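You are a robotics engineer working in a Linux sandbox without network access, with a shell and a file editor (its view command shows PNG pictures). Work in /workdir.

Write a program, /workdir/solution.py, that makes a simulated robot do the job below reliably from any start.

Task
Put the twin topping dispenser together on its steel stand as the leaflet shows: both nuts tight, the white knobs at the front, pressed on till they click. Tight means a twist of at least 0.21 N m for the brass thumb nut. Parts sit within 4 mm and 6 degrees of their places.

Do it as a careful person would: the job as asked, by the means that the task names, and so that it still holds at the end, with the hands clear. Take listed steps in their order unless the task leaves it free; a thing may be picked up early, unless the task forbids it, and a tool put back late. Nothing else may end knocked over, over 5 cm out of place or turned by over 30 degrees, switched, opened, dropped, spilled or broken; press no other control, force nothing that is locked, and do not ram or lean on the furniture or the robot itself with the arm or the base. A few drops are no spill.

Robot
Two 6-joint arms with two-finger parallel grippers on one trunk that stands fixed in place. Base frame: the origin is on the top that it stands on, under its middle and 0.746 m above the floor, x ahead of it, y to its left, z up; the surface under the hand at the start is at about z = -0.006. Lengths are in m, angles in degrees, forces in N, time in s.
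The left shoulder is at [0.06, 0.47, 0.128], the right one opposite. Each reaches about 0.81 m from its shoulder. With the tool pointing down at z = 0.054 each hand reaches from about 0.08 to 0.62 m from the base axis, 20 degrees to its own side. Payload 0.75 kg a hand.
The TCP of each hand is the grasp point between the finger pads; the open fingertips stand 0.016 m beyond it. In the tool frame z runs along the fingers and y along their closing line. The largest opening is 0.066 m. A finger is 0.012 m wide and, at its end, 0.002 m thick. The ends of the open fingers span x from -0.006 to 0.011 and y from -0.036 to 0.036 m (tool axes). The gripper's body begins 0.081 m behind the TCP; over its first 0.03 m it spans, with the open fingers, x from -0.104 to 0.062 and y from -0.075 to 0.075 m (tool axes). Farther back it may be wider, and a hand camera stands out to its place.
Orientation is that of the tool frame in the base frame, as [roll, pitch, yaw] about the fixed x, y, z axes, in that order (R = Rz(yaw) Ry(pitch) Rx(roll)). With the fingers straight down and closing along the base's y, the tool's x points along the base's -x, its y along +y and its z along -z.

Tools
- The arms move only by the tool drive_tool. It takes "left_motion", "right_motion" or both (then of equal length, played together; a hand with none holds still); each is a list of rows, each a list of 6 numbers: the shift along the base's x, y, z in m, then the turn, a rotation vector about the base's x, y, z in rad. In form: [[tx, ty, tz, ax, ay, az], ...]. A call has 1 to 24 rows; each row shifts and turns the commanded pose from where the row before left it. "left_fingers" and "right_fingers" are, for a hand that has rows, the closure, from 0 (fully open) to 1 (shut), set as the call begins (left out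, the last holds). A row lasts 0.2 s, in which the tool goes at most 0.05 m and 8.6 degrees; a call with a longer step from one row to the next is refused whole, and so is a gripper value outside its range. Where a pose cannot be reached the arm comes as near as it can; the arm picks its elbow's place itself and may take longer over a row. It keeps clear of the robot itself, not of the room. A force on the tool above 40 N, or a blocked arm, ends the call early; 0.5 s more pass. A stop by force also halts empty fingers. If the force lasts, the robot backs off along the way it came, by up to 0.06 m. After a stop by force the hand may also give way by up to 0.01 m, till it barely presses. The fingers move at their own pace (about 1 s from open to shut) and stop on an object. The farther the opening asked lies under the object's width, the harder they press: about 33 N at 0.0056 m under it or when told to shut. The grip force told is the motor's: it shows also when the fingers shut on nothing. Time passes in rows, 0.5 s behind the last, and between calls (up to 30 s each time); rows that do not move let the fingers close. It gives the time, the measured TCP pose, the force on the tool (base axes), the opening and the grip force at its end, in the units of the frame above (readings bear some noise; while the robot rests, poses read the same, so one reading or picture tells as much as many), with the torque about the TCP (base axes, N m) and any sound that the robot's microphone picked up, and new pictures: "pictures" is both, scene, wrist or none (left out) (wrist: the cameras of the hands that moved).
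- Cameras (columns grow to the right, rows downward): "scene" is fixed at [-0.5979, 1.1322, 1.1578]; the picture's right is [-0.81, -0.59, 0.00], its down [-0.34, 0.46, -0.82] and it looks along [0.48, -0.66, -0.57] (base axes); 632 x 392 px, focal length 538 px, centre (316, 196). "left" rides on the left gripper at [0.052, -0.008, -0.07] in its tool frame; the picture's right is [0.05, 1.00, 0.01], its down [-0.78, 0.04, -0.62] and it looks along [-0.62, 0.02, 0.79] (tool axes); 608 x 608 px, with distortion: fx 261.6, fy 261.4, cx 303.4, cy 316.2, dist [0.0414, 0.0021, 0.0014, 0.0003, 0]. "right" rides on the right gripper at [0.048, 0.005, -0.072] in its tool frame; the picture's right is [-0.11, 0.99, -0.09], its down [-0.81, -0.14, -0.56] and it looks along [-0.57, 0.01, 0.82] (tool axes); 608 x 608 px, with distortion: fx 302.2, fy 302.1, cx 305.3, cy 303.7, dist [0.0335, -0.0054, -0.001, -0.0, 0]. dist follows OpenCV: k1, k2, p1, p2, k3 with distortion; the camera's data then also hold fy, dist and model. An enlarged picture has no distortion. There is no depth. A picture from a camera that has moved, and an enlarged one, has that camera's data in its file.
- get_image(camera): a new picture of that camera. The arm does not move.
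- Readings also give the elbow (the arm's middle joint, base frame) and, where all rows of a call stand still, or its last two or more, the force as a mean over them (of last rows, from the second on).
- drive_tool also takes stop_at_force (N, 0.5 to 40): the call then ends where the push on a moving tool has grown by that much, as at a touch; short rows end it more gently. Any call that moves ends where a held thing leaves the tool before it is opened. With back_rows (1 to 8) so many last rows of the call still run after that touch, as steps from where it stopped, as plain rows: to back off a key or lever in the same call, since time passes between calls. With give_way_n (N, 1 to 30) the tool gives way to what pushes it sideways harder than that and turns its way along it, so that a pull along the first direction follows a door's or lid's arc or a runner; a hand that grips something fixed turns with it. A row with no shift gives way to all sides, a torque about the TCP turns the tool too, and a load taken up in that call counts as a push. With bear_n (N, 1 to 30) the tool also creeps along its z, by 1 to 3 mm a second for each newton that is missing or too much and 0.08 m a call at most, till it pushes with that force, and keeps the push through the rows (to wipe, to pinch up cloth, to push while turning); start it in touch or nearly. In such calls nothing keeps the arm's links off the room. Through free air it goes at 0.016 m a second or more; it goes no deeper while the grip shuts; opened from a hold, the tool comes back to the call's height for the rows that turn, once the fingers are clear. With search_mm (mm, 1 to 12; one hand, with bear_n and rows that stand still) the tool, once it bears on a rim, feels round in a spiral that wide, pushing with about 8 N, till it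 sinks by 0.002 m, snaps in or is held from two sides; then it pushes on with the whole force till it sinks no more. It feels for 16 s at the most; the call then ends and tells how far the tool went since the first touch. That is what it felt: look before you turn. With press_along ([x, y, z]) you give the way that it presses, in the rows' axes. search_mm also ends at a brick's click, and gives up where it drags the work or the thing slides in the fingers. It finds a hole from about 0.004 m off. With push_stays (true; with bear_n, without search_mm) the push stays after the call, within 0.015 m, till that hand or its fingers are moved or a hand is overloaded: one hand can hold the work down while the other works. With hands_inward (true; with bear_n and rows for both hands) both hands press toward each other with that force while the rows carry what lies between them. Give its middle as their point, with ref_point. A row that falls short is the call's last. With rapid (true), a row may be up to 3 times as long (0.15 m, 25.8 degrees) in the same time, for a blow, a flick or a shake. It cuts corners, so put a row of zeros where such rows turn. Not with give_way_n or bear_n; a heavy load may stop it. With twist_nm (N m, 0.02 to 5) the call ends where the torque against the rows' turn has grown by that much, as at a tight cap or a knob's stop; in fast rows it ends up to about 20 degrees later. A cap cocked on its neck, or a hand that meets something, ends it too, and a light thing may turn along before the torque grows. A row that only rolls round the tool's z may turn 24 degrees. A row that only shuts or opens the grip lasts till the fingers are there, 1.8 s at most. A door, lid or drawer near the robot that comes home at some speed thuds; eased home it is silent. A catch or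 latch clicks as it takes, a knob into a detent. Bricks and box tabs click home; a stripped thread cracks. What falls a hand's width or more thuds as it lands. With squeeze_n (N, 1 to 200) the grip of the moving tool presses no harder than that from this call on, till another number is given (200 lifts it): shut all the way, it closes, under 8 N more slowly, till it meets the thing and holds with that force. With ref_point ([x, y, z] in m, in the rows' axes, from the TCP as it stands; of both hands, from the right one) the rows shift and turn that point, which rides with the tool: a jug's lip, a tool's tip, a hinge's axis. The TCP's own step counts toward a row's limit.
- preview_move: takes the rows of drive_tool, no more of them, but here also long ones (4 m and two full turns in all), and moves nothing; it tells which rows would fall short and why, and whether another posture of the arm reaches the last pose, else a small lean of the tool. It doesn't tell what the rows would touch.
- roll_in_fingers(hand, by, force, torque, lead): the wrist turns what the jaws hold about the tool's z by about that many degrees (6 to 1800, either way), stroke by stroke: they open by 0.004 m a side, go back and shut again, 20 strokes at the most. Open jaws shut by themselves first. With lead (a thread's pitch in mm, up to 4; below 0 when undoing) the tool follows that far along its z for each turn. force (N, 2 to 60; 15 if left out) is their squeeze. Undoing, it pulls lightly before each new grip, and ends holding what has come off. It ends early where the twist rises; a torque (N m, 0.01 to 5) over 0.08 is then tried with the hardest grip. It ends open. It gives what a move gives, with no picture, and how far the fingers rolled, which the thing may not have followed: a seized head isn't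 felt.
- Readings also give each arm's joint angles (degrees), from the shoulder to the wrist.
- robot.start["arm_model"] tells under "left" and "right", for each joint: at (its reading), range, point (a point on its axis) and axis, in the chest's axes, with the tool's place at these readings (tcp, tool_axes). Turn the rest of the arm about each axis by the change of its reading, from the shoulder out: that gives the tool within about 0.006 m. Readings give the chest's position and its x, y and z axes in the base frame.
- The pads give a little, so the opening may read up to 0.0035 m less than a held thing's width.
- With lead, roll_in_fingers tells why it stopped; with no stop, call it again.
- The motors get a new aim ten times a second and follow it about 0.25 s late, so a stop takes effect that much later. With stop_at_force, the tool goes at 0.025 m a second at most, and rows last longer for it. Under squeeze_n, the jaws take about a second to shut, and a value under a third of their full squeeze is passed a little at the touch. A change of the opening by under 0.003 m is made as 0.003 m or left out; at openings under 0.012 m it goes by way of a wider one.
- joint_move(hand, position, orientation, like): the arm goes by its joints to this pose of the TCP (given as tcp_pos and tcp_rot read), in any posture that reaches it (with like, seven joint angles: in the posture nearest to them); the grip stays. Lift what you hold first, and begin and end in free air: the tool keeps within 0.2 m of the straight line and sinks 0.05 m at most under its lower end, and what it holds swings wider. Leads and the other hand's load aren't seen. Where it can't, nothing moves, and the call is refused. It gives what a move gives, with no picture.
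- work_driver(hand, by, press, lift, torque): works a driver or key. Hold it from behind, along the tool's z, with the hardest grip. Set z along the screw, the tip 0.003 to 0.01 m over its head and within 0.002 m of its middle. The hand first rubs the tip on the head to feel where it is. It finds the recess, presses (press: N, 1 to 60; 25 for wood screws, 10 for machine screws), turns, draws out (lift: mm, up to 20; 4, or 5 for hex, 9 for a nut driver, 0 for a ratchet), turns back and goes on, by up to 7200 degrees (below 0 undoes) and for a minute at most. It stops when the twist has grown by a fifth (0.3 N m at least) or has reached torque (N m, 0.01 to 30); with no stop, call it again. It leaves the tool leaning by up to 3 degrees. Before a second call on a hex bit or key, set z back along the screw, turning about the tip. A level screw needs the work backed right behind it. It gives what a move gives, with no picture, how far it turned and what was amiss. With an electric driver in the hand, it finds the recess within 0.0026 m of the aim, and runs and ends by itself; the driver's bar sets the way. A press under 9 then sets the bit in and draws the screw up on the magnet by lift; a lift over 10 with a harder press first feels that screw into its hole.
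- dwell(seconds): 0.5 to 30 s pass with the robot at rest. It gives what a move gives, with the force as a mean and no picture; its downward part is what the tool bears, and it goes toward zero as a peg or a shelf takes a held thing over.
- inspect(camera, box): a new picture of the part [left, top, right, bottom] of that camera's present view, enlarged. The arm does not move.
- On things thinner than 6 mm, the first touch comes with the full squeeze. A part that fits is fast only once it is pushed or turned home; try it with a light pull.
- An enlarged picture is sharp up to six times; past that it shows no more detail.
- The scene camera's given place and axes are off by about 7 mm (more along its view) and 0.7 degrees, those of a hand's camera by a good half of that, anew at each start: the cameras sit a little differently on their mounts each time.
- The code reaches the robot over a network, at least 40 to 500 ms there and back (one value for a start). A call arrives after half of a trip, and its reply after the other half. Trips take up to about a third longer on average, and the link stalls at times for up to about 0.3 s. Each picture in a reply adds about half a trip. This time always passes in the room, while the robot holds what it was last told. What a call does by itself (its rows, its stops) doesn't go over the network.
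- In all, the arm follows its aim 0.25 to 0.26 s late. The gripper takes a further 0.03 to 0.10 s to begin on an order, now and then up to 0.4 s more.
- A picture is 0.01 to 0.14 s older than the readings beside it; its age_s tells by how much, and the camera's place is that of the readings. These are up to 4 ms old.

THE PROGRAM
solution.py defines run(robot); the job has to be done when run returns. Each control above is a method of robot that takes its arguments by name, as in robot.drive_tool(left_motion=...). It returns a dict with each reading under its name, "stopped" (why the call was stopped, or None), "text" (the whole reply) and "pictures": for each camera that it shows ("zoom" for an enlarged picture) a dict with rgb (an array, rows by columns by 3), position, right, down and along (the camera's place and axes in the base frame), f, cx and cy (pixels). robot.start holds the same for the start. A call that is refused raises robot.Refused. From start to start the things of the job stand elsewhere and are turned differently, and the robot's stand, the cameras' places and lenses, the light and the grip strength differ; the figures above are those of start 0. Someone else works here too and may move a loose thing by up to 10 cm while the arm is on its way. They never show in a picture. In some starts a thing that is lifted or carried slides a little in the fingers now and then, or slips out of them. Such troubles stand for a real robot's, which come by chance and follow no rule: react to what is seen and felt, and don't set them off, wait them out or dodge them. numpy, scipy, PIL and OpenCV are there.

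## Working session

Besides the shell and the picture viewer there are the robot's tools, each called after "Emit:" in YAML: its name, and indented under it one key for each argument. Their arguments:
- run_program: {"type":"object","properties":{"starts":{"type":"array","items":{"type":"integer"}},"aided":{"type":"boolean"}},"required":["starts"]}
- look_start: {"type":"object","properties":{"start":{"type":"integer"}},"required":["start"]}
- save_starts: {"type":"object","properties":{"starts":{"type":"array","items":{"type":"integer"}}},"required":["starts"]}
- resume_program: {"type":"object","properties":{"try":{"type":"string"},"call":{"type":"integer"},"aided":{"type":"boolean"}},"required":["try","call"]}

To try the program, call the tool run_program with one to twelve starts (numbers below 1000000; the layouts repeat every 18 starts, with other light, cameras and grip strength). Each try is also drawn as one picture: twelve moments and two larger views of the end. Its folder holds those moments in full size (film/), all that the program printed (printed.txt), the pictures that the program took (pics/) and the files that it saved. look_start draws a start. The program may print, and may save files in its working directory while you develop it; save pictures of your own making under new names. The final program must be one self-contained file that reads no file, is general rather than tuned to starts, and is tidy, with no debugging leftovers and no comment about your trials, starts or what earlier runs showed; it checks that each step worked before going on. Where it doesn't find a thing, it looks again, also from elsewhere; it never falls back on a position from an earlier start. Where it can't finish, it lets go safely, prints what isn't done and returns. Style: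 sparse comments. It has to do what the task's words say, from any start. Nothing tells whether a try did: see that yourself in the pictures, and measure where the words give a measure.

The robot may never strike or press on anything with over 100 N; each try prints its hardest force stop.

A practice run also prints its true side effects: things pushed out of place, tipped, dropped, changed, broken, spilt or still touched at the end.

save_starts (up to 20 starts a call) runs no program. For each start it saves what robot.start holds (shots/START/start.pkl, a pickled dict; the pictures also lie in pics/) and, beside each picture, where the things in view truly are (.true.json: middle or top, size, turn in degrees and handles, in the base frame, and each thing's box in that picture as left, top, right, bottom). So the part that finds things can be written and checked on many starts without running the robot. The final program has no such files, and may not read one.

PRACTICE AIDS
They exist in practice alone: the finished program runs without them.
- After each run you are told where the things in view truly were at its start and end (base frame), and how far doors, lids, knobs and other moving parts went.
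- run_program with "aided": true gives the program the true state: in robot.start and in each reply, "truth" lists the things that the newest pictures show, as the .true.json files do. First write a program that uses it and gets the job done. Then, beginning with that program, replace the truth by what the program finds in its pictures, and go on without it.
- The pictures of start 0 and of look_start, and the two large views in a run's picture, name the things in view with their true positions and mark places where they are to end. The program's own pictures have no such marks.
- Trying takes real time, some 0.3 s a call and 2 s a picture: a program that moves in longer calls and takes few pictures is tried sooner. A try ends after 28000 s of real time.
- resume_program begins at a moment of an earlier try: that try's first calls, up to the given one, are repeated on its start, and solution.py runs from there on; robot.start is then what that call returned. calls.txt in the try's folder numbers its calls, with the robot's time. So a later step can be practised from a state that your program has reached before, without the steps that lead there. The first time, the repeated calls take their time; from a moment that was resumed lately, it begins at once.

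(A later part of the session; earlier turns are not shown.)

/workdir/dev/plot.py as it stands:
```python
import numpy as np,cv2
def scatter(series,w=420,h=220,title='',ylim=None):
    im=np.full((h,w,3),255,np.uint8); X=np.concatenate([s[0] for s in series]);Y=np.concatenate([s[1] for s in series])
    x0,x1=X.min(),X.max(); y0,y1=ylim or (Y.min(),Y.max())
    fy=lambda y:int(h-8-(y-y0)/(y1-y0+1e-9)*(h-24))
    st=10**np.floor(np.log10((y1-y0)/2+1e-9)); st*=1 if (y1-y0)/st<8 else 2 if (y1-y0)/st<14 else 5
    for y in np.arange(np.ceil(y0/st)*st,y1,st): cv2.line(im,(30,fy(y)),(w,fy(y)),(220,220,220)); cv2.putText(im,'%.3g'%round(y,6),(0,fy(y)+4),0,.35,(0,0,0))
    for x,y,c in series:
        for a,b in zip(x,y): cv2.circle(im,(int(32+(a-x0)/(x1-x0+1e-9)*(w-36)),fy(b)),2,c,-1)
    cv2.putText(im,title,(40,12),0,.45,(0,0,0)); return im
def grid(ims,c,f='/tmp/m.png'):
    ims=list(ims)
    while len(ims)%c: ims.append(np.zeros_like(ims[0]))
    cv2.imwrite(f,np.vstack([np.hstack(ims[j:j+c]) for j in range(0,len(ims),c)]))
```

```bash
cd /workdir && cat src/60_motion.py src/65_plan.py
```

```text
# ---------------------------------------------------------------- moving the arms

OPENING = 0.066
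FINGERTIP = 0.016
PARKED = (0.32, 0.44, 0.27, 10)
ROWS_PER_CALL = 24
ROW_LIMIT = np.array([0.045, 7.5 * DEG])
FRICTION_LAG = np.array([0.11, 0.5, 0.3, 0.03, 0.06, 0.03]) * DEG
GRAVITY_LAG = np.array([0, -0.58, -0.24, 0, -0.33, 0]) * DEG


class Arm(Chain):
    """One arm's present state."""

    def __init__(self, side, start):
        super().__init__(side, start)
        self.held = None
        self.rising = np.zeros(6, bool)
        self.read(start)
        self.reset_aim()

    def read(self, reply):
        self.q = self.inverse(read_pose(reply, self.side))
        self.width = reply[self.side + "_gripper_width"]
        self.force = np.array(reply[self.side + "_force"])

    @property
    def tool(self):
        return self.actual(self.q)

    def posture(self, x, y, z, inward, pitch=0, roll=0):
        """Joint angles for a hand pose on this arm's own side, with angles in degrees."""
        lean = turn(y=-pitch * DEG) @ turn(x=-self.out * roll * DEG)
        return self.inverse(shift(x, self.out * y, z) @ turn(z=-self.out * inward * DEG) @ lean @ DOWN)

    def line(self, goal, start=None):
        """Joint angles along a straight way of the tool."""
        start = self.tool if start is None else start
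        count = int(max(np.array(apart(start, goal)) / [0.025, 6 * DEG])) + 1
        return [self.readings(stepped(start, between(start, goal) * (k + 1) / count)) for k in range(count)]

    def paced(self, path, pace):
        """The path cut into steps of one row each, eased at both ends."""
        steps = []
        for a, b in zip([self.q] + list(path), path):
            speeds = [self.jacobian(q, self.forward(q)[:3, 3]) @ (b - a) for q in np.linspace(a, b, 5)]
            count = int((norm(np.reshape(speeds, (5, 2, 3))) / ROW_LIMIT).max() / pace) + 1
            steps += list(np.linspace(a, b, count + 1)[1:])
        if len(steps) > 2:
            steps = [(self.q * 2 + steps[0]) / 3] + steps[:-1] + [(steps[-2] + 3 * steps[-1]) / 4, steps[-1]]
        return steps + steps[-1:]

    def rows(self, steps):
        """Rows that take the joints through these readings, aiming past each by what the joint lags behind."""
        rows, q, aims = [], self.q, self.inverse(self.aim)
        for step in steps:
            moving = np.abs(step - q) > 1e-6
            self.rising = np.where(moving, step > q, self.rising)
            aims = np.where(moving, step + self.lag, aims)
            row = between(self.aim, self.forward(aims))
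            row /= max(1, (norm(row.reshape(2, 3)) / ROW_LIMIT).max() / 1.1)
            rows.append(row.round(7).tolist())
            q, self.aim = step, stepped(self.aim, row)
        return rows

    @property
    def lag(self):
        return np.where(self.rising, self.lags[1], self.lags[0])

    def learn(self, start, goal):
        """Corrects the lags by how far a move through free air fell short."""
        short = np.clip(goal - self.q, -DEG, DEG) * (np.abs(goal - start) > 1e-6)
        self.lags += short * np.where([~self.rising, self.rising], 0.7, [0.4, 0.3, 0.4, 0.6, 0.6, 0.6])

    def reset_aim(self):
        self.lags = GRAVITY_LAG + np.outer([-1, 1], FRICTION_LAG)
        self.aim = self.forward(self.q + self.lag)


def gap_between(first, second, enough):
    """About how far two (shape, pose) pairs are apart, if that is less than enough."""
    gap = enough
    for (shape, pose), (other, other_pose) in ((first, second), (second, first)):
        T = inv(other_pose) @ pose
        middle = apply(T, shape.middle)
        if norm(middle - np.clip(middle, other.low, other.high)) > shape.radius + enough:
            break
        points = apply(T, shape.sparse)
        outside = norm(points - np.clip(points, other.low, other.high))
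        if outside.min() < gap:
            near = outside < gap
            gap = min(gap, np.maximum(other.depth(points[near]), np.where(outside[near] > 0, outside[near], -1)).min())
    return gap


class Rig:
    """The robot and what it knows of the things around it."""

    def __init__(self, robot):
        self.robot, self.reply = robot, robot.start
        self.arms = [Arm(side, robot.start) for side in ("left", "right")]
        self.table, self.scale = 0.0, 1.0
        self.bodies = []
        self.fixtures = [(POLE, np.eye(4))] + [(FOOT, shift(*a.shoulder[:2])) for a in self.arms]

    def other(self, arm):
        return self.arms[arm is self.arms[0]]

    def call(self, tool, **arguments):
        self.reply = getattr(self.robot, tool)(**arguments)
        for arm in self.arms:
            arm.read(self.reply)
        return self.reply

    def drive(self, paths, pace=0.8, opening=None, touching=False, **options):
        """Plays a path for each arm named. Tells why it was stopped, if it was."""
        starts = {arm: arm.q for arm in paths}
        rows = {arm: arm.rows(arm.paced(path, pace)) for arm, path in paths.items()}
        count = max(map(len, rows.values()))
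        for first in range(0, count, ROWS_PER_CALL):
            for arm, own in rows.items():
                options[arm.side + "_motion"] = (own + [[0.0] * 6] * count)[first:min(count, first + ROWS_PER_CALL)]
                if opening is not None:
                    options[arm.side + "_fingers"] = float(np.clip(1 - opening / OPENING, 0, 1))
            if self.call("drive_tool", **options)["stopped"]:
                break
        for arm, path in paths.items():
            if self.reply["stopped"]:
                arm.reset_aim()
            elif not touching:
                arm.learn(starts[arm], path[-1])
        return self.reply["stopped"]

    def clearance(self, arm, q, width=None, skip=(), pieces=slice(4), enough=0.03):
        """The least gap between an arm, with what it holds, and everything else."""
        moving = robot_bodies(arm, q, arm.width if width is None else width)[pieces]
        if arm.held and arm.held not in skip:
            moving.append((arm.held.shape, arm.actual(q) @ arm.held.pose))
        other = self.other(arm)
        standing = [(b.shape, b.placed) for b in self.bodies if b not in skip and b.holder is not arm] + self.fixtures
        if other not in skip:
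            standing += robot_bodies(other, other.q, other.width)
        gap = min(enough, min(apply(pose, shape.corners)[:, 2].min() for shape, pose in moving) - self.table)
        for pair in itertools.product(moving, standing):
            if gap > 0:
                gap = gap_between(*pair, gap)
        return gap

    def route(self, arm, goal, caution=1.0):
        """A free path of joint angles to the goal: straight if it can be, else over or around things."""
        ends = [(arm.actual(q)[:3, 3], 0.7 * self.clearance(arm, q)) for q in (arm.q, goal)]

        def free(a, b):
            for q in np.linspace(a, b, int(np.abs(b - a) @ [30, 30, 25, 12, 12, 7]) + 3)[1:]:
                point = arm.actual(q)[:3, 3]
                needed = caution * min([0.025] + [max(gap, 0) + 0.12 * norm(point - end) for end, gap in ends])
                if self.clearance(arm, q, enough=needed + MM) < needed:
                    return False
            return True

        def raised(q, height, back):
            T = shift(z=height) @ shift(-back * np.cos(q[0]), -back * np.sin(q[0])) @ arm.forward(q)
            return np.clip(arm.inverse(T), JOINT_LOW, JOINT_HIGH)

        detours = ((0.04, 0), (0.09, 0), (0.16, 0), (0.24, 0.03), (0.03, 0.08), (0.1, 0.15))
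        nodes = [arm.q, goal, arm.posture(*PARKED), arm.posture(0.3, 0.25, 0.33, 40, 25)]
        nodes += [raised(q, *detour) for q in (arm.q, goal) for detour in detours]
        lengths = norm((np.array(nodes)[:, None] - nodes) * [1, 1, 0.8, 0.3, 0.3, 0.15]) + 0.01
        checked = set()
        while True:
            before = dijkstra(lengths, indices=0, return_predecessors=True)[1]
            if before[1] < 0 and caution > 0.3:
                return self.route(arm, goal, caution / 2)
            if before[1] < 0:
                raise Failed(f"the {arm.side} arm has no free way")
            way = [1]
            while way[0]:
                way.insert(0, before[way[0]])
            for leg in zip(way, way[1:]):
                if leg not in checked and not free(nodes[leg[0]], nodes[leg[1]]):
                    lengths[leg] = 0
                    break
                checked.add(leg)
            else:
                return [nodes[i] for i in way[1:]]

    def travel(self, arm, goal, **options):
        arm.reset_aim()
        stopped = self.drive({arm: self.route(arm, goal)}, 0.6 if arm.held else 0.8, **options)
        if stopped:
            raise Failed(f"the {arm.side} arm was stopped on its way: {stopped}")

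    def park(self, arm):
        if np.abs(arm.q - arm.posture(*PARKED)).max() > 5 * DEG:
            self.travel(arm, arm.posture(*PARKED))

    def view(self, arm):
        return View(self.robot.get_image(camera=arm.side)["pictures"][arm.side], arm, self.arms, self.reply)

    def close_view(self, arm, lens, point, radius):
        """An enlarged picture of the space around a point. The lens is any full view of that arm's camera."""
        lens = lens.seen_from(arm.tool @ arm.mount)
        pixels = lens.project(point + radius * np.r_[lens.pose[:3, :2].T, -lens.pose[:3, :2].T])
        half = np.clip(np.ptp(pixels, axis=0).max() / 2, 45, 300)
        middle = np.clip(pixels.mean(0), half, lens.size - half)
        box = [int(edge) for edge in np.r_[middle - half, middle + half]]
        return View(self.robot.inspect(camera=arm.side, box=box)["pictures"]["zoom"], arm, self.arms, self.reply)

    def move(self, arm, goal, pace=0.4, **options):
        return self.drive({arm: arm.line(goal)}, pace, **options)

    def settle(self, arm, goal, tolerance, points=np.zeros((1, 3)), tries=5):
        """Corrects the tool till these points of its frame are within the tolerance, given along the base's axes."""
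        for left in range(tries, -1, -1):
            miss = np.abs(apply(goal, points) - apply(arm.tool, points)).max(0)
            if (miss < tolerance).all() or not left:
                return miss
            self.move(arm, goal)

    def trim(self, arm, goal, point, radius, tolerance=0.25 * MM):
        """Trims the wrist till the shoulder alone can bring this point of the tool frame, and the heading, to the goal's.

        The joints stick and slip, so each is left alone once it is right.
        """
        for left in range(8, -1, -1):
            here = apply(arm.tool, point)
            effect = arm.jacobian(arm.q + arm.offsets, here)[np.ix_([0, 1, 2, 5], [1, 3, 4, 5])] * [[1], [1], [1], [radius]]
            miss = np.r_[apply(goal, point) - here, between(arm.tool, goal)[5] * radius]
            change = np.linalg.solve(effect.T @ effect + 2e-5 * np.eye(4), effect.T @ miss)[1:]
            off = np.abs(change) * norm(effect.T[1:]) > tolerance * (1 + (8 - left) / 8)
            if not off.any() or not left:
                log("trim", 8 - left, change * norm(effect.T[1:]), between(goal, arm.tool))
                return
            self.drive({arm: [arm.q + np.r_[0, 0, 0, change * off]]})

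    def dip(self, arm, depth):
        """Lowers the tool by the shoulder alone."""
        lever = norm(arm.tool[:2, 3] - arm.shoulder[:2])
        self.drive({arm: [arm.q + np.eye(6)[1] * depth / lever]}, 0.06, touching=True)

    def set_fingers(self, arm, opening, **options):
        rows = 2 + int(abs(opening - arm.width) / 0.012)
        self.drive({arm: [arm.q] * rows}, opening=opening, **options)
# ---------------------------------------------------------------- choosing grips and viewpoints

# where the pads meet a part, the angle of the closing line to its y, its width there, how far
# from the fingertips it lies, and how much less that grip is liked
HOLDS = {"dish": [((0, 0, 15), 90, 56, 8, 0), ((27, 0, 14), 90, 2, 7, 1), ((-27, 0, 14), 90, 2, 7, 1)],
         "bridge": [((0, 0, 4), 90, 56, 9, 0)],
         "nut": [((0, 0, 10), 0, 30, 7, 0)],
         "chute": [((0, 0, 38), 90, 46, 10, 0), ((0, 0, 40), 0, 56, 12, 0.5)],
         "wheel": [((-1, 0, 19), 0, 24.3, 9, 0)],
         "hopper": [((x, 0, 106), 0, 56, 12, abs(x) / 80) for x in (0, -24, 24)],
         "knob": [((-1, 0, 0), 0, 34.4, 8, 0)],
         "lid": [((0, 0, 21.5), 0, 12, 6.5, 0), ((0, 0, 21.5), 90, 37, 6.5, 0.3)]}
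HALF_TURN = [np.eye(4), turn(z=np.pi)]


class Grip:
    def __init__(self, pose, width, cost):
        self.pose, self.width, self.cost = pose, width, cost

    def opening(self, play):
        return min(self.width + play, OPENING)


@functools.lru_cache(maxsize=None)
def grips_of(kind, scale):
    """The tool's poses, in a part's frame, in which the fingers can take it."""
    grips = []
    for (point, across, width, depth, cost), flip, lean in itertools.product(HOLDS[kind], (0, 180), range(-70, 71, 10)):
        if kind == "nut" and (lean or flip):
            continue
        pose = (shift(*np.multiply(point, MM * scale)) @ turn(z=(across + flip) * DEG) @ turn(y=-lean * DEG) @ DOWN
                @ shift(0 if kind == "nut" else -2 * MM, 0, depth * scale * MM - FINGERTIP))
        grip = Grip(pose, width * MM * scale, cost + (lean / 60) ** 2)
        part = shape_of(kind, scale), np.eye(4)
        if all(gap_between(piece, part, MM) > 0.8 * MM for piece in hand_bodies(pose, grip.width + 4 * MM)):
            grips.append(grip)
    return grips


def same_poses(kind):
    """The turns of a part that make no difference in its seat."""
    if kind in ("wheel", "knob"):
        return [turn(x=angle * DEG) for angle in range(-75, 76, 15)]
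    return [turn(z=angle * DEG) for angle in range(0, 360, 20)] if kind == "nut" else HALF_TURN


def strain(arm, poses):
    """How awkward these tool poses are for an arm; infinite if one is out of reach."""
    worst = 0.0
    for pose in poses:
        q = arm.readings(pose)
        leeway = np.minimum(q - JOINT_LOW, JOINT_HIGH - q)
        if leeway.min() < 0:
            return np.inf
        worst = max(worst, np.sum(3 * np.exp(-leeway / (np.array([6, 6, 16, 6, 7, 6]) * DEG))) + norm(q[[3, 5]] / 2.5) ** 2)
    return worst


class Transfer:
    """One arm's way to take a body from where it is to a pose, coming from a given side."""

    def __init__(self, arm, body, grip, pick, pose, approach):
        self.arm, self.body, self.grip, self.pick, self.pose, self.approach = arm, body, grip, pick, pose, approach
        self.cost = grip.cost + strain(arm, [pose @ grip.pose, approach @ pose @ grip.pose])
        if self.cost < np.inf:
            self.cost += strain(arm, [body.pose @ pick, shift(z=0.05) @ body.pose @ pick])


def best_transfer(rig, bodies, poses, approach, arms):
    """The cheapest transfer of one of the bodies to one of the poses for which there is room, or None."""
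    transfers = []
    for arm, body, pose in itertools.product(arms, bodies, poses):
        turns = same_poses("nut") if body.kind == "nut" else [np.eye(4)]
        for grip, spin in itertools.product(grips_of(body.kind, rig.scale), turns):
            transfers.append(Transfer(arm, body, grip, spin @ grip.pose, pose, approach))
    best = None
    for t in sorted(transfers, key=lambda t: t.cost):
        if t.cost >= (best.cost if best else np.inf):
            break
        for tool, play in ((t.body.pose @ t.pick, 12 * MM), (t.pose @ t.grip.pose, 7 * MM)):
            skip = (t.body, rig.other(t.arm))
            q, width = t.arm.readings(tool), t.grip.opening(play)
            fingers = rig.clearance(t.arm, q, width, skip, pieces=slice(2), enough=3 * MM)
            rest = rig.clearance(t.arm, q, width, skip, pieces=slice(2, 4), enough=20 * MM)
            t.cost += 2 - fingers / (3 * MM) - rest / (20 * MM) if fingers > 0.8 * MM and rest > 5 * MM else np.inf
        if t.cost < (best.cost if best else np.inf):
            best = t
    return best


def aimed(arm, eye, point):
    """The tool's pose that puts its camera at the eye, with the point in view clear of the fingers."""
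    frames = []
    for sight, up in ((unit(point - eye), [0, 0, 1]), (unit(np.array([-0.2, 0, 1])), [-1, 0, 0])):
        side = unit(np.cross(up, sight))
        frames.append(np.c_[side, np.cross(sight, side), sight])
    tool = shift(*eye)
    tool[:3, :3] = frames[0] @ frames[1].T
    return tool @ shift(*-arm.mount[:3, 3])


def viewpoints(rig, arm, bodies, spots, radius, count=2):
    """Joint angles from which an arm's camera sees most of these bodies around the spots, from differing sides."""
    middle, other, options = np.mean(spots, 0), rig.other(arm), []
    blockers = [(b.shape, b.placed) for b in rig.bodies] + robot_bodies(other, other.q, other.width)
    groups = []
    for body, spot in itertools.product(bodies, spots):
        points = apply(body.placed, body.shape.points)
        points = points[norm(points - spot) < radius]
        groups += [points[::len(points) // 70 + 1]] * bool(len(points))
    for bearing, rise in itertools.product(np.arange(30, 200, 15) * DEG * arm.out, np.array([12, 25, 40, 55]) * DEG):
        sight = np.array([np.cos(bearing) * np.cos(rise), np.sin(bearing) * np.cos(rise), np.sin(rise)])
        for distance in (0.22, 0.27, 0.33):
            tool = aimed(arm, middle + distance * sight, middle)
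            if arm.leeway(tool) > 3 * DEG and tool[2, 3] > 0.16 and rig.clearance(arm, arm.readings(tool), enough=0.04) > 0.035:
                seen = [np.mean(~hidden(middle + distance * sight, points, blockers)) + 0.02 for points in groups]
                options.append((np.exp(np.mean(np.log(seen))) / np.sqrt(distance), sight, arm.readings(tool)))
                break
    chosen = []
    while options and len(chosen) < count:
        chosen.append(max(options, key=lambda o: o[0] * np.prod([norm(np.cross(o[1], c[1])) for c in chosen])))
    return [q for _, _, q in chosen[::-1]]
```

```bash
cd /workdir && cat src/70_job.py dev/x_dev.py dev/x_a.py build.py dev/offline.py
```

```text
# ---------------------------------------------------------------- the job

# hand poses of the first look round: x, y to the arm's own side, z, then inward turn, pitch and roll in degrees
SURVEY = [(0.31, 0.48, 0.22, -10, -25, 10), (0.39, 0.44, 0.2, 40, 5, 0), (0.32, 0.41, 0.28, 90, -25, -10),
          (0.23, 0.38, 0.28, 130, -25, -5), (0.4, 0.18, 0.28, 140, -20, -15), (0.34, 0.11, 0.2, 75, 25, 0),
          (0.33, 0.29, 0.28, 50, -15, -20), (0.25, 0.15, 0.2, 30, 0, 10), (0.39, 0.14, 0.28, -50, -20, 15),
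          (0.17, 0.21, 0.28, -10, -15, 5), (0.19, 0.2, 0.28, 20, -20, 10)]
# what each part sits on, its height above that one's origin and how deep it goes in, in mm
SEATS = {"dish": ("stand", 13.5, 4), "bridge": ("stand", POST_TOP, STUD_TOP - POST_TOP), "nut": ("stand", STUD_TOP, 0),
         "chute": ("bridge", -16, 24), "wheel": ("chute", 52.5, 22), "hopper": ("chute", 44, 10), "lid": ("hopper", 117, 8)}
IN_HAND = np.repeat([3 * MM, 3 * DEG], 3)
SEATED = np.repeat([0.6 * MM, 0.4 * DEG], 3)


class Job(Rig):
    def __init__(self, robot):
        super().__init__(robot)
        self.lenses, self.built = {}, {}

    def survey(self):
        for arm in sorted(self.arms, key=lambda a: -abs(a.tool[1, 3])):
            self.park(arm)
        views = []
        for pose in SURVEY:
            self.drive({arm: [arm.posture(*pose)] for arm in self.arms}, opening=OPENING)
            views += [self.view(arm) for arm in self.arms]
        self.lenses = {view.arm: view for view in views}
        self.table, agreeing = calibrate(views, self.arms)
        colours = top_colours(views, self.table)
        self.scale = rough_scale(("stand", "bridge"), self.table, colours, views)
        for kind, count in COUNTS.items():
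            scale = rough_scale((kind,), self.table, colours, views) if kind == "leaflet" else self.scale
            self.bodies += find(kind, count, scale, self.table, colours, views, self.bodies, self.fixtures)
            for _ in range(4 * (kind == "bridge")):
                self.scale = round(self.scale * growth(self.bodies, views, self.bodies), 4)
                for body in self.bodies:
                    body.shape = shape_of(body.kind, self.scale)
                    fit({body: LYING}, best_views(body, views, self.bodies, 9), self.bodies, 1.5 * MM, 0.5 * MM)
        self.built["stand", 0] = self.bodies[0]
        log(self.scale, self.table, agreeing, [(b.kind, round(b.agreement, 2)) for b in self.bodies])

    def loose(self, kind):
        return [b for b in self.bodies if b.kind == kind and b not in self.built.values()]

    def support(self, kind, side):
        below = SEATS[kind][0]
        return self.built[below, 0 if below in ("stand", "bridge") else side]

    def seat(self, kind, side):
        y = side * {"nut": POST_Y, "chute": WINDOW_Y}.get(kind, 0)
        return self.support(kind, side).pose @ shift(0, *np.array([y, SEATS[kind][1]]) * MM * self.scale)

    def pick(self, t):
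        arm, body = t.arm, t.body
        self.park(self.other(arm))
        tips = np.array([[0, -0.03, FINGERTIP], [0, 0.03, FINGERTIP]])
        depth = apply(body.pose, body.shape.corners)[:, 2].max() - apply(body.pose @ t.pick, tips)[:, 2].min()
        self.travel(arm, arm.readings(shift(z=depth + 0.03) @ body.pose @ t.pick), opening=OPENING)
        views = [self.view(arm)]
        before = body.pose
        fit({body: LYING}, views, self.bodies)
        log("look", between(before, body.pose), agreement(body, views, self.bodies))
        show("look", views, [body])
        above = shift(z=depth + 0.006) @ body.pose @ t.pick
        self.move(arm, above, opening=t.grip.opening(12 * MM))
        log("settle", self.settle(arm, above, np.array([1, 1, 2]) * MM, tips))
        self.move(arm, body.pose @ t.pick, 0.25)
        log("settle", self.settle(arm, body.pose @ t.pick, 1.2 * MM, tips, 2))
        self.set_fingers(arm, 0)
        log("width", arm.width, t.grip.width, between(body.pose @ t.pick, arm.tool))
        body.pose, body.holder, arm.held = inv(arm.tool) @ body.pose, arm, body
        self.move(arm, shift(z=0.05) @ arm.tool, 0.3)

    def measure(self, arm, support, spots, radius, stations):
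        body, watcher, views = arm.held, self.other(arm), []
        for q in stations:
            if np.abs(q - watcher.q).max() > 3 * DEG:
                self.travel(watcher, q)
            views += [self.close_view(watcher, self.lenses[watcher], spot, radius) for spot in spots]
        views.append(self.view(arm))
        before = body.placed, support.pose
        fit({body: IN_HAND}, views, self.bodies, 4 * MM, MM)
        spreads = {b: SEATED * (1e-3 if b.kind == "stand" else 1) for b in self.built.values()}
        fit({**spreads, body: IN_HAND}, views, self.bodies, 1.5 * MM, 0.25 * MM, steady=False)
        log("measure", between(before[0], body.placed), between(before[1], support.pose), [round(agreement(b, [v], self.bodies), 2) for b in (body, support) for v in views])
        show("measure", views, [body, support])

    def place(self, kind, side):
        entry = SEATS[kind][2] * MM * self.scale
        approach = shift(z=entry + 0.012)
        t = best_transfer(self, self.loose(kind), [self.seat(kind, side) @ T for T in same_poses(kind)], approach, self.arms)
        arm, body, support = t.arm, t.body, self.support(kind, side)
        log("==", kind, side, arm.side, t.cost, "lean", np.arccos(-t.grip.pose[2, 2]) / DEG, t.grip.width, (arm.readings(t.pose @ t.grip.pose) / DEG).round().tolist())
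        seat = inv(support.pose) @ t.pose
        self.pick(t)
        self.travel(arm, arm.readings(shift(z=0.01) @ approach @ t.pose @ inv(body.pose)))
        self.move(arm, approach @ t.pose @ inv(body.pose))
        ends = {"dish": (-0.07, 0.07), "bridge": (-0.11, 0.11)}.get(kind, (0,))
        spots = apply(t.pose, [(0, y, entry) for y in ends])
        stations = viewpoints(self, self.other(arm), [body, support], spots, 0.065)
        corners = np.array(rectangle(*np.minimum(body.shape.high[:2], [0.025, 0.125]), body.shape.low[2]))
        for attempt in range(9):
            self.measure(arm, support, spots, 0.07, stations[-1:] if attempt else stations)
            heights = apply(inv(support.pose @ seat) @ body.placed, corners)[:, 2] - body.shape.low[2]
            heights = (apply(body.placed, corners) - apply(support.pose @ seat, corners))[:, 2]
            log("at", between(support.pose @ seat, body.placed), heights.min() / MM, heights.max() / MM, arm.force)
            goal = support.pose @ seat @ inv(body.pose)
            if heights.max() < 1.3 * MM:
                break
            if heights.max() < entry - 1.5 * MM:
                self.move(arm, shift(z=-2 * MM) @ goal, 0.1, touching=True)
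                continue
            if attempt:
                self.move(arm, shift(z=entry + 10 * MM) @ goal, 0.15, touching=True)
            for z in (6, 3):
                self.move(arm, shift(z=entry + z * MM) @ goal, 0.1)
                log("  move", between(shift(z=entry + z * MM) @ goal, arm.tool))
            self.trim(arm, shift(z=entry) @ goal, apply(body.pose, corners.mean(0)), norm(corners[0, :2]))
            self.dip(arm, between(goal, arm.tool)[2] - entry + 4.5 * MM)
            log("dip", between(support.pose @ seat, body.placed), arm.force, self.reply["stopped"])
        if kind == "nut":
            return arm
        self.set_fingers(arm, t.grip.opening(8 * MM))
        body.pose, body.holder, arm.held = self.seat(kind, side), None, None
        self.built[kind, side] = body
        self.move(arm, arm.tool @ shift(z=-0.05))


def run(robot):
    job = Job(robot)
    job.survey()
import pickle,time,os,sys,traceback
np.set_printoptions(suppress=True,linewidth=200,precision=2,legacy='1.25')
class Tap:
    def __init__(s,robot,n=0): s.r=robot; s.start=robot.start; s.Refused=robot.Refused; s.n=n; s.log=[]
    def __getattr__(s,name):
        def f(**k):
            s.n+=1; r=getattr(s.r,name)(**k); s.log.append((name,dict(k),r))
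            if name not in('drive_tool','get_image','inspect') or r.get('stopped') or any(x in k for x in('bear_n','twist_nm')) or 'sound' in r['text'] or 'heard' in r['text']:
                log('  >',name,' | '.join(l for l in r['text'].split('\n') if l and not l.startswith(('left_','right_','chest','time')))[:400])
            return r
        return f
def fmt(x):
    if isinstance(x,np.ndarray) and x.shape==(6,): return '['+' '.join(f'{v:.1f}' for v in x[:3]/MM)+' | '+' '.join(f'{v:.1f}' for v in x[3:]/DEG)+']'
    if isinstance(x,np.ndarray) and x.shape==(3,): return '['+' '.join(f'{v:.1f}' for v in (x/MM if abs(x).max()<.7 else x))+']'
    if isinstance(x,float): return f'{x:.3g}'
    return str(x)
def log(*a): print(TAP.n,*map(fmt,a),flush=True)
def show(tag,views,bodies,size=450):
    ims=[]
    for v in views:
        im=(255*(v.rgb[...,::-1]/255.)**.7).astype(np.uint8); P=[Outline(v,b,JOB.bodies,gap=3).pixels for b in bodies]; im=np.ascontiguousarray(im)
        for j,px in enumerate(P):
            for p in px: cv2.circle(im,tuple((p*16).astype(int)),6,(0,255,255) if j else (255,0,255),-1,cv2.LINE_AA,4)
        ims.append(cv2.resize(im[::-1,::-1],(608,608)))
    cv2.imwrite(f'v{TAP.n:03d}_{tag}.jpg',np.hstack(ims),[1,92])
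    dump(f'v{TAP.n:03d}_{tag}.pkl',views,bodies)
def state(j):
    return dict(n=TAP.n,table=j.table,scale=j.scale,arms=[(a.errors,(a.lags,a.rising,a.aim),a.bracket) for a in j.arms],reply={k:v for k,v in j.reply.items() if k!='pictures'},
      bodies=[(b.kind,round(b.shape.high[1]/shape_of(b.kind,1.).high[1],4),b.pose,b.holder and b.holder.side) for b in j.bodies],built={k:j.bodies.index(b) for k,b in j.built.items()})
def dump(f,views,bodies): pickle.dump((state(JOB),[v.raw for v in views],[JOB.bodies.index(b) for b in bodies if b in JOB.bodies]),open(f,'wb'))
def restore(j,s):
    j.table,j.scale=s['table'],s['scale']; A={a.side:a for a in j.arms}; j.reply=s['reply']; j.bodies=[]
    for a,(e,l,b) in zip(j.arms,s['arms']): a.bracket=b; a.set_errors(e); a.lags,a.rising,a.aim=l[:3]; a.read(j.reply)
    for k,sc,p,h in s['bodies']:
        b=Body(k,shape_of(k,sc),p); j.bodies.append(b)
        if h: b.holder=A[h]; A[h].held=b
    j.built={k:j.bodies[i] for k,i in s['built'].items()}
    j.lenses={a:View(j.robot.start['pictures'][a.side],a,j.arms,j.robot.start) for a in j.arms}
_vi=View.__init__
def _vinit(s,p,arm,arms,reply): _vi(s,p,arm,arms,reply); s.raw=(p,arm.side,{k:v for k,v in reply.items() if k!='pictures'})
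View.__init__=_vinit
def checkpoint(): pickle.dump(state(JOB),open(f'c{TAP.n}.pkl','wb')); log('checkpoint',round(time.time()-T0),'s')
def begin(robot,resume=None):
    global TAP,JOB,T0
    T0=time.time(); TAP=Tap(robot)
    if robot.start.get('time',0)>1:
        d,n=resume; TAP.start=pickle.load(open(f'/workdir/runs/{d}/start.pkl','rb')); TAP.n=n
    pickle.dump(TAP.start,open('start.pkl','wb')); JOB=Job(TAP)
    if TAP.n:
        restore(JOB,pickle.load(open(f'/workdir/runs/{d}/c{n}.pkl','rb')))
    return JOB
def save_survey():
    L=[]
    for name,k,r in TAP.log:
        if name=='drive_tool': last=r
        if name=='get_image': L.append((k['camera'],r['pictures'][k['camera']],last))
    pickle.dump((TAP.start,L),open('log.pkl','wb'))
def run(robot):
    job=begin(robot,('011_start2',35))
    for k in ('dish','bridge'): job.place(k,0); checkpoint()
    arm=job.place('nut',1); checkpoint()
    for i in range(4):
        r=job.call('roll_in_fingers',hand=arm.side,by=1080,lead=1.25,torque=.3,force=15); log(between(job.seat('nut',1)@inv(arm.held.pose),arm.tool),arm.width)
        w=job.other(arm); show('nut',[job.close_view(w,job.lenses[w],job.seat('nut',1)[:3,3],.04)],[job.bodies[0]])
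    print(r['text'][:300],list(r))
import glob,sys,os
os.chdir('/workdir')
src='\n\n'.join(open(f).read() for f in sorted(glob.glob('src/*.py')))
open('dev/core.py','w').write(src)
if len(sys.argv)>1:
    open('solution.py','w').write(src if sys.argv[1]=='final' else src+'\n\n'+'\n\n'.join(open(f).read() for f in sys.argv[1:]))
import sys; sys.path.insert(0,'/workdir/dev')
from data import *; import core
exec(open('/workdir/dev/x_dev.py').read(),core.__dict__); from core import *
def job_of(d):
    rig,V=load(d); st=pickle.load(open(f'/workdir/runs/{d}/log.pkl','rb'))[0]; core.TAP=NS(n=0); j=core.JOB=Job(NS(start=st)); j.table=rig.table
    for a,b in zip(j.arms,rig.arms): a.set_errors(b.errors); a.q=a.posture(*PARKED)
    j.scale,F=pickle.load(open(f'/workdir/runs/{d}/found.pkl','rb')); j.bodies=[Body(k,shape_of(k,j.scale),p) for k,p in F]; j.built['stand',0]=j.bodies[0]
    return j
def shot(d,n):
    d='/workdir/runs/'+d; s,raw,ids=pickle.load(open(glob.glob(f'{d}/v{n:03d}*.pkl')[0],'rb')); core.TAP=NS(n=0); j=core.JOB=Job(NS(start=pickle.load(open(d+'/start.pkl','rb')))); restore(j,s); A={a.side:a for a in j.arms}
    return j,[View(p,A[h],j.arms,r) for p,h,r in raw],[j.bodies[i] for i in ids]
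```

```bash
cd /workdir; cat runs/012_start2/printed.txt | cut -c1-220; ls runs runs/012_start2; cat dev/data.py dev/mont.py dev/ed.py
```

```text
35 == dish 0 right 1.28 lean 10 0.0555 [63.0, 36.0, 76.0, 5.0, 59.0, -39.0]
38 look [0.5 0.6 1.0 | -0.0 0.0 -0.1] 0.608
40 settle [0.3 0.3 0.3]
41 settle [0.8 0.4 0.4]
42 width 0.0545 0.0555 [-0.5 -0.5 0.2 | 0.1 0.0 0.3]
53 measure [-0.1 -2.2 0.3 | 0.2 -0.2 0.1] [-0.0 0.0 -0.0 | -0.0 -0.0 -0.0] [0.6, 0.57, 0.51, 0.54, 0.55, 0.69, 0.64, 0.65, 0.7, 0.74]
53 at [0.8 -3.1 16.7 | 0.1 -0.1 -0.0] 16.5 16.9 [1.0 0.8 3.7]
54   move [0.8 -1.8 -2.6 | -0.6 0.3 -0.0]
55   move [0.7 0.5 1.0 | -0.0 -0.0 0.1]
56 trim 1 [-0.0 0.2 0.1] [0.5 0.9 4.0 | -0.0 -0.0 0.1]
57 dip [-1.5 -0.6 -0.7 | -0.5 0.3 -0.1] [-1.6 -3.5 2.4] None
60 measure [0.5 0.3 2.0 | -0.3 1.4 -0.0] [-0.0 -0.0 0.0 | -0.0 -0.0 0.0] [0.6, 0.5, 0.52, 0.66, 0.68, 0.74]
60 at [-1.0 -0.3 1.3 | -0.8 1.7 -0.1] -0.326 2.9 [-1.6 -3.5 2.4]
62   move [-0.6 -2.0 -8.8 | -0.6 0.3 -0.1]
63   move [-0.5 -1.9 -5.0 | -0.6 0.3 -0.1]
64 trim 1 [-0.1 0.2 -0.0] [-0.0 0.1 -0.9 | -0.2 0.1 -0.0]
65 dip [-0.7 0.7 2.1 | -0.2 0.2 -0.0] [-3.3 -7.8 -0.2] None
68 measure [-0.1 0.4 0.2 | 0.3 0.1 -0.2] [-0.0 0.0 0.0 | -0.0 -0.0 0.0] [0.62, 0.55, 0.53, 0.65, 0.69, 0.75]
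68 at [-0.8 1.1 2.3 | 0.2 0.3 -0.2] 1.92 2.72 [-3.3 -7.8 -0.2]
70   move [0.8 2.4 1.5 | 0.6 -0.3 -0.1]
71   move [0.7 1.7 3.2 | 0.6 -0.2 0.1]
77 trim 6 [-0.2 -0.4 -0.0] [0.0 0.4 4.0 | 0.3 -0.1 -0.0]
78 dip [1.0 1.7 5.0 | 0.4 -0.2 -0.2] [-3.5 -8.0 3.3] None
81 measure [-0.1 -0.2 -0.4 | -0.1 0.2 0.4] [-0.0 -0.0 0.0 | -0.0 -0.0 0.0] [0.62, 0.61, 0.51, 0.62, 0.67, 0.72]
81 at [0.9 1.5 4.6 | 0.4 -0.0 0.2] 4.02 5.18 [-3.5 -8.0 3.3]
83   move [-0.6 0.3 -0.9 | -0.0 -0.1 -0.1]
84   move [-0.5 0.8 2.1 | 0.2 -0.0 0.0]
92 trim 8 [0.4 0.1 0.2] [0.7 0.5 3.4 | 0.4 -0.2 0.2]
93 dip [0.6 -1.1 1.5 | -0.2 -0.0 0.2] [-4.1 -7.2 2.8] None
96 measure [0.2 0.2 0.2 | 0.3 -0.1 -0.2] [-0.0 -0.0 0.0 | -0.0 -0.0 0.0] [0.6, 0.51, 0.52, 0.63, 0.7, 0.77]
96 at [0.9 -0.9 1.8 | 0.1 -0.1 0.0] 1.63 1.9 [-4.1 -7.2 2.8]
100 measure [-1.5 -0.5 -1.6 | -0.0 0.5 -0.2] [-0.0 -0.0 0.0 | 0.0 -0.0 0.0] [0.52, 0.49, 0.54, 0.69, 0.71, 0.77]
100 at [-0.1 -0.3 -0.6 | 0.2 0.3 -0.2] -1.03 -0.229 [-2.9 -7.0 3.3]
102 checkpoint 93 s
102 == bridge 0 left 0.292 lean 10 0.0555 [-62.0, 29.0, 73.0, -1.0, 71.0, 23.0]
105 look [-0.1 0.1 0.1 | 0.0 0.0 -0.0] 0.665
108 settle [0.8 0.8 1.3]
109 settle [0.3 0.5 0.8]
110 width 0.055 0.0555 [0.2 0.7 -1.0 | -0.0 -0.1 0.0]
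122 measure [-0.1 -0.2 0.3 | -0.1 0.0 0.0] [-0.0 0.0 0.0 | -0.0 -0.0 -0.0] [0.74, 0.78, 0.86, 0.85, 0.68, 0.58, 0.79, 0.68, 0.74, 0.6]
122 at [1.3 -0.0 32.4 | -0.2 -0.2 0.1] 31.8 32.9 [-2.2 3.4 -1.4]
123   move [0.7 -0.1 1.0 | 0.0 -0.1 0.1]
124   move [0.0 0.4 0.7 | 0.0 0.0 0.1]
132 trim 8 [0.2 0.9 -0.2] [0.2 -0.9 0.8 | -0.1 -0.0 -0.1]
133 dip [0.1 -1.0 15.1 | 0.5 0.2 0.0] [-2.1 3.5 -0.6] None
136 measure [-0.1 0.2 0.1 | 0.0 -0.4 0.2] [-0.0 0.0 -0.0 | -0.0 0.0 -0.0] [0.86, 0.84, 0.7, 0.72, 0.72, 0.71]
136 at [-0.0 -0.8 15.2 | 0.5 -0.2 0.2] 14 16.4 [-2.1 3.5 -0.6]
140 measure [0.4 -0.2 0.2 | 0.2 0.1 0.0] [-0.0 0.0 -0.0 | -0.0 0.0 -0.0] [0.82, 0.84, 0.71, 0.69, 0.71, 0.64]
140 at [1.0 -0.5 0.1 | 0.1 -0.1 0.2] -0.223 0.369 [0.7 -4.1 7.4]
142 checkpoint 158 s
142 == nut 1 left 0.359 lean 0 0.0298 [-57.0, 11.0, 93.0, 3.0, 77.0, -3.0]
146 look [-5.4 -0.9 -0.0 | -0.0 -0.0 0.2] 0.00379
150 settle [0.4 0.2 0.3]
151 settle [0.2 0.5 0.4]
152 width 0 0.0298 [-0.2 0.1 -1.2 | -0.1 -0.1 0.1]
162 measure [-5.3 -3.8 1.7 | 1.9 -4.9 -0.2] [-0.0 0.0 -0.0 | -0.0 -0.0 0.0] [0.31, 0.42, 0.05, 0.72, 0.65, 0.68]
162 at [-5.3 -3.8 13.4 | 1.7 -4.9 -0.0] 11.8 15.1 [1.6 -2.1 3.3]
163   move [-1.1 -1.1 0.6 | -0.0 -0.2 0.1]
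164   move [-0.5 -1.1 0.7 | 0.1 0.2 0.0]
171 trim 7 [0.2 -0.3 0.0] [-0.3 0.1 1.5 | 0.0 0.4 0.0]
172 dip [0.4 0.4 -3.0 | 0.4 0.6 0.2] [1.1 -1.3 3.0] None
174 measure [-1.9 3.2 -3.4 | 0.5 -3.2 -0.8] [-0.0 -0.0 0.0 | -0.0 -0.0 0.0] [0.39, 0.18, 0.58, 0.62]
174 at [-1.5 3.6 -6.4 | 0.9 -2.6 -0.6] -7.27 -5.51 [1.1 -1.3 3.0]
174 checkpoint 201 s
175   > roll_in_fingers fingers rolled: 0.0 | strokes: 0 | stopped: the jaws are shut, and hold nothing
175 [3.8 -4.1 -6.0 | 2.1 -1.8 -60.6] 0
177   > roll_in_fingers fingers rolled: 0.0 | strokes: 0 | stopped: the jaws are shut, and hold nothing
177 [3.8 -4.1 -6.0 | 2.1 -1.8 -60.6] 0
179   > roll_in_fingers fingers rolled: 0.0 | strokes: 0 | stopped: the jaws are shut, and hold nothing
179 [3.8 -4.1 -6.0 | 2.1 -1.8 -60.6] 0
181   > roll_in_fingers fingers rolled: 0.0 | strokes: 0 | stopped: the jaws are shut, and hold nothing
181 [3.8 -4.1 -6.0 | 2.1 -1.8 -60.6] 0
time: 281.3
left_tcp_pos: [0.2907, 0.1402, 0.128]
left_tcp_rot: [-175.7, 0.7, 65.7]
left_force: [0.9, -1.1, 3.8]
left_mean force: [0.82, -1.55, 3.26]
left_ft_torque: [0.15, 0.08, -0.02]
left_gripper_width: 0.0
left_grasp_force: 25.9
left_joint angles: [53.7, 12.9, 0.0, 92.6, 2.7, 77.9, -61.3]
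left_e ['stopped', 'text', 'time', 'left_tcp_pos', 'left_tcp_rot', 'left_force', 'left_mean force', 'left_ft_torque', 'left_gripper_width', 'left_grasp_force', 'left_joint angles', 'left_elbow', 'right_tcp_pos', 'right_t
runs:
002_start0
003_start0
004_start0
005_start0
006_start0
006_start1
007_start0
008_start0
009_start0
009_start1
009_start2
009_start3
009_start4
009_start5
010_start2
011_start2
012_start2

runs/012_start2:
c102.pkl
c142.pkl
c174.pkl
calls.txt
film
film.png
pics
printed.txt
solution.py
start.pkl
v038_look.jpg
v038_look.pkl
v053_measure.jpg
v053_measure.pkl
v060_measure.jpg
v060_measure.pkl
v068_measure.jpg
v068_measure.pkl
v081_measure.jpg
v081_measure.pkl
v096_measure.jpg
v096_measure.pkl
v100_measure.jpg
v100_measure.pkl
v105_look.jpg
v105_look.pkl
v122_measure.jpg
v122_measure.pkl
v136_measure.jpg
v136_measure.pkl
v140_measure.jpg
v140_measure.pkl
v146_look.jpg
v146_look.pkl
v162_measure.jpg
v162_measure.pkl
v174_measure.jpg
v174_measure.pkl
v176_nut.jpg
v176_nut.pkl
v178_nut.jpg
v178_nut.pkl
v180_nut.jpg
v180_nut.pkl
v182_nut.jpg
v182_nut.pkl
from core import *; import pickle,time,glob,json,os,sys
from plot import grid
from types import SimpleNamespace as NS
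np.set_printoptions(suppress=True,linewidth=200,precision=2)
def truth(i):
    T={}
    for f in glob.glob(f'/workdir/shots/{i%18}/pics/*true.json'):
        for t in json.load(open(f))['things']:
            if 'centre' in t: T[t['name'],tuple(t['centre'])]=t
    return list(T.values())
def load(d,recal=False):
    d='/workdir/runs/'+d; st,log=pickle.load(open(d+'/log.pkl','rb')); rig=Rig(NS(start=st)); A={a.side:a for a in rig.arms}
    V=[View(l[1],A[l[0]],rig.arms,l[2]) for l in log]
    if recal or not os.path.exists(d+'/cal.pkl'):
        z,n=calibrate(V[:22],rig.arms); pickle.dump((z,n,[a.errors for a in rig.arms]),open(d+'/cal.pkl','wb'))
    rig.table,rig.agree,E=pickle.load(open(d+'/cal.pkl','rb'))
    for a,e in zip(rig.arms,E): a.set_errors(e)
    for v in V: v.place()
    rig.log=log; rig.truth=truth(int(d.split('start')[-1]))
    return rig,V
def mosaic(V,z,cell=2e-3):
    g=level_grid(z,cell); S=[]
    for v in V:
        px=v.project(g); ok=v.shows(px,2)&(sample(v.fingers,px)==0)&(v.eye[2]-z>.5*norm(g-v.eye)); im=sample(v.rgb,px).astype(np.float32)
        im*=np.array([110,135,125])/np.median(im[ok],0); im[~ok]=np.nan; S.append(im)
    import warnings; warnings.simplefilter('ignore')
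    return np.clip(np.nan_to_num(np.nanmedian(S,0)),0,255).astype(np.uint8)[::-1,::-1,::-1].copy()
def draw(v,bodies,others=(),size=400,rot=True,crop=True):
    im=(255*(v.rgb[...,::-1]/255.)**.7).astype(np.uint8); P=[Outline(v,b,others,gap=2.5).pixels for b in bodies]; px=P[0] if crop==1 else np.concatenate(P)
    if crop and len(px): c=(px.min(0)+px.max(0))/2; r=np.ptp(px,axis=0).max()*.6+8
    else: c=v.size/2; r=v.size[0]/2
    k=size/(2*r)*(-1 if rot else 1); im=cv2.warpAffine(im,np.array([[k,0,size/2-k*c[0]],[0,k,size/2-k*c[1]]]),(size,size),flags=cv2.INTER_CUBIC)
    for j,px in enumerate(P):
        for p in (px-c)*k+size/2: cv2.circle(im,tuple((p*16).astype(int)),8,(0,255,255) if j else (255,0,255),-1,cv2.LINE_AA,4)
    return im
def true_bodies(rig):
    s=round([t for t in rig.truth if t['name']=='dispenser bridge'][0]['size'][0]/.28,3); B=[]
    for t in rig.truth:
        k=t['name'].split()[-1]
        if k not in SOLIDS: continue
        pose=shift(.0035)@shift(*t['centre'][:2],{'bridge':11.3,'wheel':20,'knob':22}.get(k,0)*s*MM+rig.table)@turn(z=(t['yaw']+90)*DEG)
        if k=='wheel': pose=pose@shift(.01*s)
        B.append(Body(k,shape_of(k,s),pose))
    return s,B
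NOM={'dispenser bridge':(280,56,8),'spill dish':(170,56,20),'topping hopper':(63,96,125),'hopper lid':(58,98,28),'topping chute':(56,46,54),'dispenser stand':(280,120,125),'paddle wheel':(45,0,72),'brass thumb nut':(30,30,16),'paddle knob':(0,0,26)}
def true_scale(i):
    S=np.arange(.9,1.1,.0001); c=0
    for t in truth(i):
        for n,x in zip(NOM.get(t['name'],()),t.get('size',())):
            if n: c=c+(abs(S*n-x*1e3)>.5)
    S=S[c==c.min()]; return round(S.mean(),4),round(np.ptp(S)/2,4),c.min()
import sys, numpy as np
from PIL import Image
import argparse
p=argparse.ArgumentParser(); p.add_argument('files',nargs='+'); p.add_argument('-c',type=int,default=2); p.add_argument('-r',action='store_true'); p.add_argument('-o',default='/tmp/m.png'); p.add_argument('-s',type=float,default=1); p.add_argument('-g',type=float,default=1)
a=p.parse_args()
from PIL import ImageDraw
ims=[]
for f in a.files:
    im=Image.open(f).convert('RGB')
    if a.r: im=im.rotate(180)
    if a.g!=1: im=Image.fromarray((255*(np.asarray(im)/255.)**a.g).astype(np.uint8))
    if a.s!=1: im=im.resize((int(im.width*a.s),int(im.height*a.s)),Image.LANCZOS)
    ImageDraw.Draw(im).text((3,3),f.split('/')[-1],fill=(255,0,255))
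    ims.append(im)
w=max(i.width for i in ims);h=max(i.height for i in ims)
n=len(ims);R=(n+a.c-1)//a.c
o=Image.new('RGB',(w*a.c,h*R))
for k,i in enumerate(ims): o.paste(i,((k%a.c)*w,(k//a.c)*h))
o.save(a.o)
def sub(f,*pairs):
    f='/workdir/'+f; s=open(f).read()
    for a,b in zip(pairs[::2],pairs[1::2]):
        assert s.count(a)>=1,('missing',f,a)
        s=s.replace(a,b)
    open(f,'w').write(s)
```

View /workdir/start0/pics/000_scene.png

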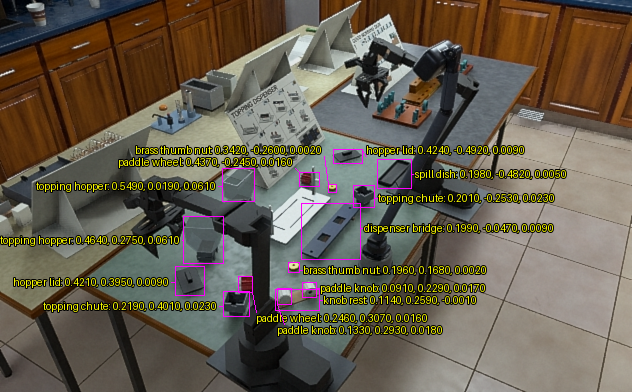

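```bash
cd /workdir && ls /tmp/*.png /tmp/*.jpg 2>/dev/null | head -30; ls runs/002_start0 runs/002_start0/pics | head -40; cat shots/2/pics/*scene*.true.json | head -c 2500
```

```text
/tmp/l.png
/tmp/lay.png
/tmp/m.png
/tmp/m2.png
/tmp/sc0.png
/tmp/sc1.png
/tmp/sc2.png
runs/002_start0:
calls.txt
film
film.png
pics
printed.txt
solution.py

runs/002_start0/pics:
000_left.json
000_left.png
000_right.json
000_right.png
000_scene.json
000_scene.png
001_right.json
001_right.png
002_zoom.json
002_zoom.png
003_zoom.json
003_zoom.png
004_zoom.json
004_zoom.png
005_zoom.json
005_zoom.png
006_zoom.json
006_zoom.png
007_zoom.json
007_zoom.png
008_zoom.json
008_zoom.png
009_zoom.json
009_zoom.png
{"time_s": 0.0, "things": [{"name": "spill dish", "centre": [0.23, -0.296, 0.002], "size": [0.169, 0.056, 0.02], "yaw": -73.0, "tilt": 0, "foot_top_z": [-0.008, 0.012], "box": [341, 137, 385, 182]}, {"name": "dispenser bridge", "centre": [0.167, 0.036, 0.008], "size": [0.278, 0.056, 0.008], "yaw": 89.0, "tilt": 0, "foot_top_z": [0.004, 0.012], "box": [231, 198, 336, 273]}, {"name": "topping chute", "centre": [0.299, 0.213, 0.019], "size": [0.056, 0.046, 0.054], "yaw": -56.0, "tilt": 0, "foot_top_z": [-0.008, 0.046], "box": [177, 219, 207, 249]}, {"name": "paddle wheel", "centre": [0.187, 0.313, 0.013], "size": [0.045, 0.04, 0.071], "yaw": -101.0, "tilt": 90, "foot_top_z": [-0.008, 0.033], "box": [167, 277, 192, 307]}, {"name": "topping hopper", "centre": [0.436, 0.23, 0.055], "size": [0.063, 0.095, 0.124], "yaw": 166.0, "tilt": 0, "foot_top_z": [-0.008, 0.117], "box": [126, 167, 177, 225]}, {"name": "hopper lid", "centre": [0.297, 0.455, 0.006], "size": [0.058, 0.097, 0.028], "yaw": -61.0, "tilt": 0, "foot_top_z": [-0.008, 0.02], "box": [89, 282, 126, 316]}, {"name": "topping chute", "centre":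 [0.05, -0.272, 0.019], "size": [0.056, 0.046, 0.054], "yaw": -132.0, "tilt": 0, "foot_top_z": [-0.008, 0.046], "box": [396, 181, 421, 206]}, {"name": "paddle wheel", "centre": [0.424, -0.25, 0.013], "size": [0.045, 0.04, 0.071], "yaw": -85.0, "tilt": 90, "foot_top_z": [-0.008, 0.033], "box": [295, 119, 317, 138]}, {"name": "topping hopper", "centre": [0.46, 0.013, 0.055], "size": [0.063, 0.095, 0.124], "yaw": 102.0, "tilt": 0, "foot_top_z": [-0.008, 0.117], "box": [200, 123, 243, 179]}, {"name": "hopper lid", "centre": [0.435, -0.451, 0.006], "size": [0.058, 0.097, 0.028], "yaw": -174.0, "tilt": 0, "foot_top_z": [-0.008, 0.02], "box": [336, 93, 369, 115]}, {"name": "brass thumb nut", "centre": [0.077, 0.121, 0.0], "size": [0.03, 0.03, 0.016], "yaw": -111.0, "tilt": 0, "foot_top_z": [-0.008, 0.008], "box": [275, 271, 288, 285]}, {"name": "paddle knob", "centre": [0.03, 0.309, 0.014], "size": [0.034, 0.034, 0.026], "yaw": 104.0, "tilt": 90, "foot_top_z": [-0.007, 0.035], "box": [212, 332, 233, 353]}, {"name": "brass thumb nut", "centre": [0.272, -0.21, 0.0], "size": [0.03, 0.03, 0.016], "yaw": -78.0, "tilt": 0, "foot_top_z": [-0.008, 0.008], "box": [326, 160, 337, 170]}, {"name": "paddle knob", "centre": [0.047, 0.242, 0.014], "size": [0.034, 0.034, 0.026], "yaw": -68.0, "tilt": 90, "foot_top_z": [-0.007, 0.035], "box": [235, 306, 254, 326]}, {"name": "leaflet", "centr
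```

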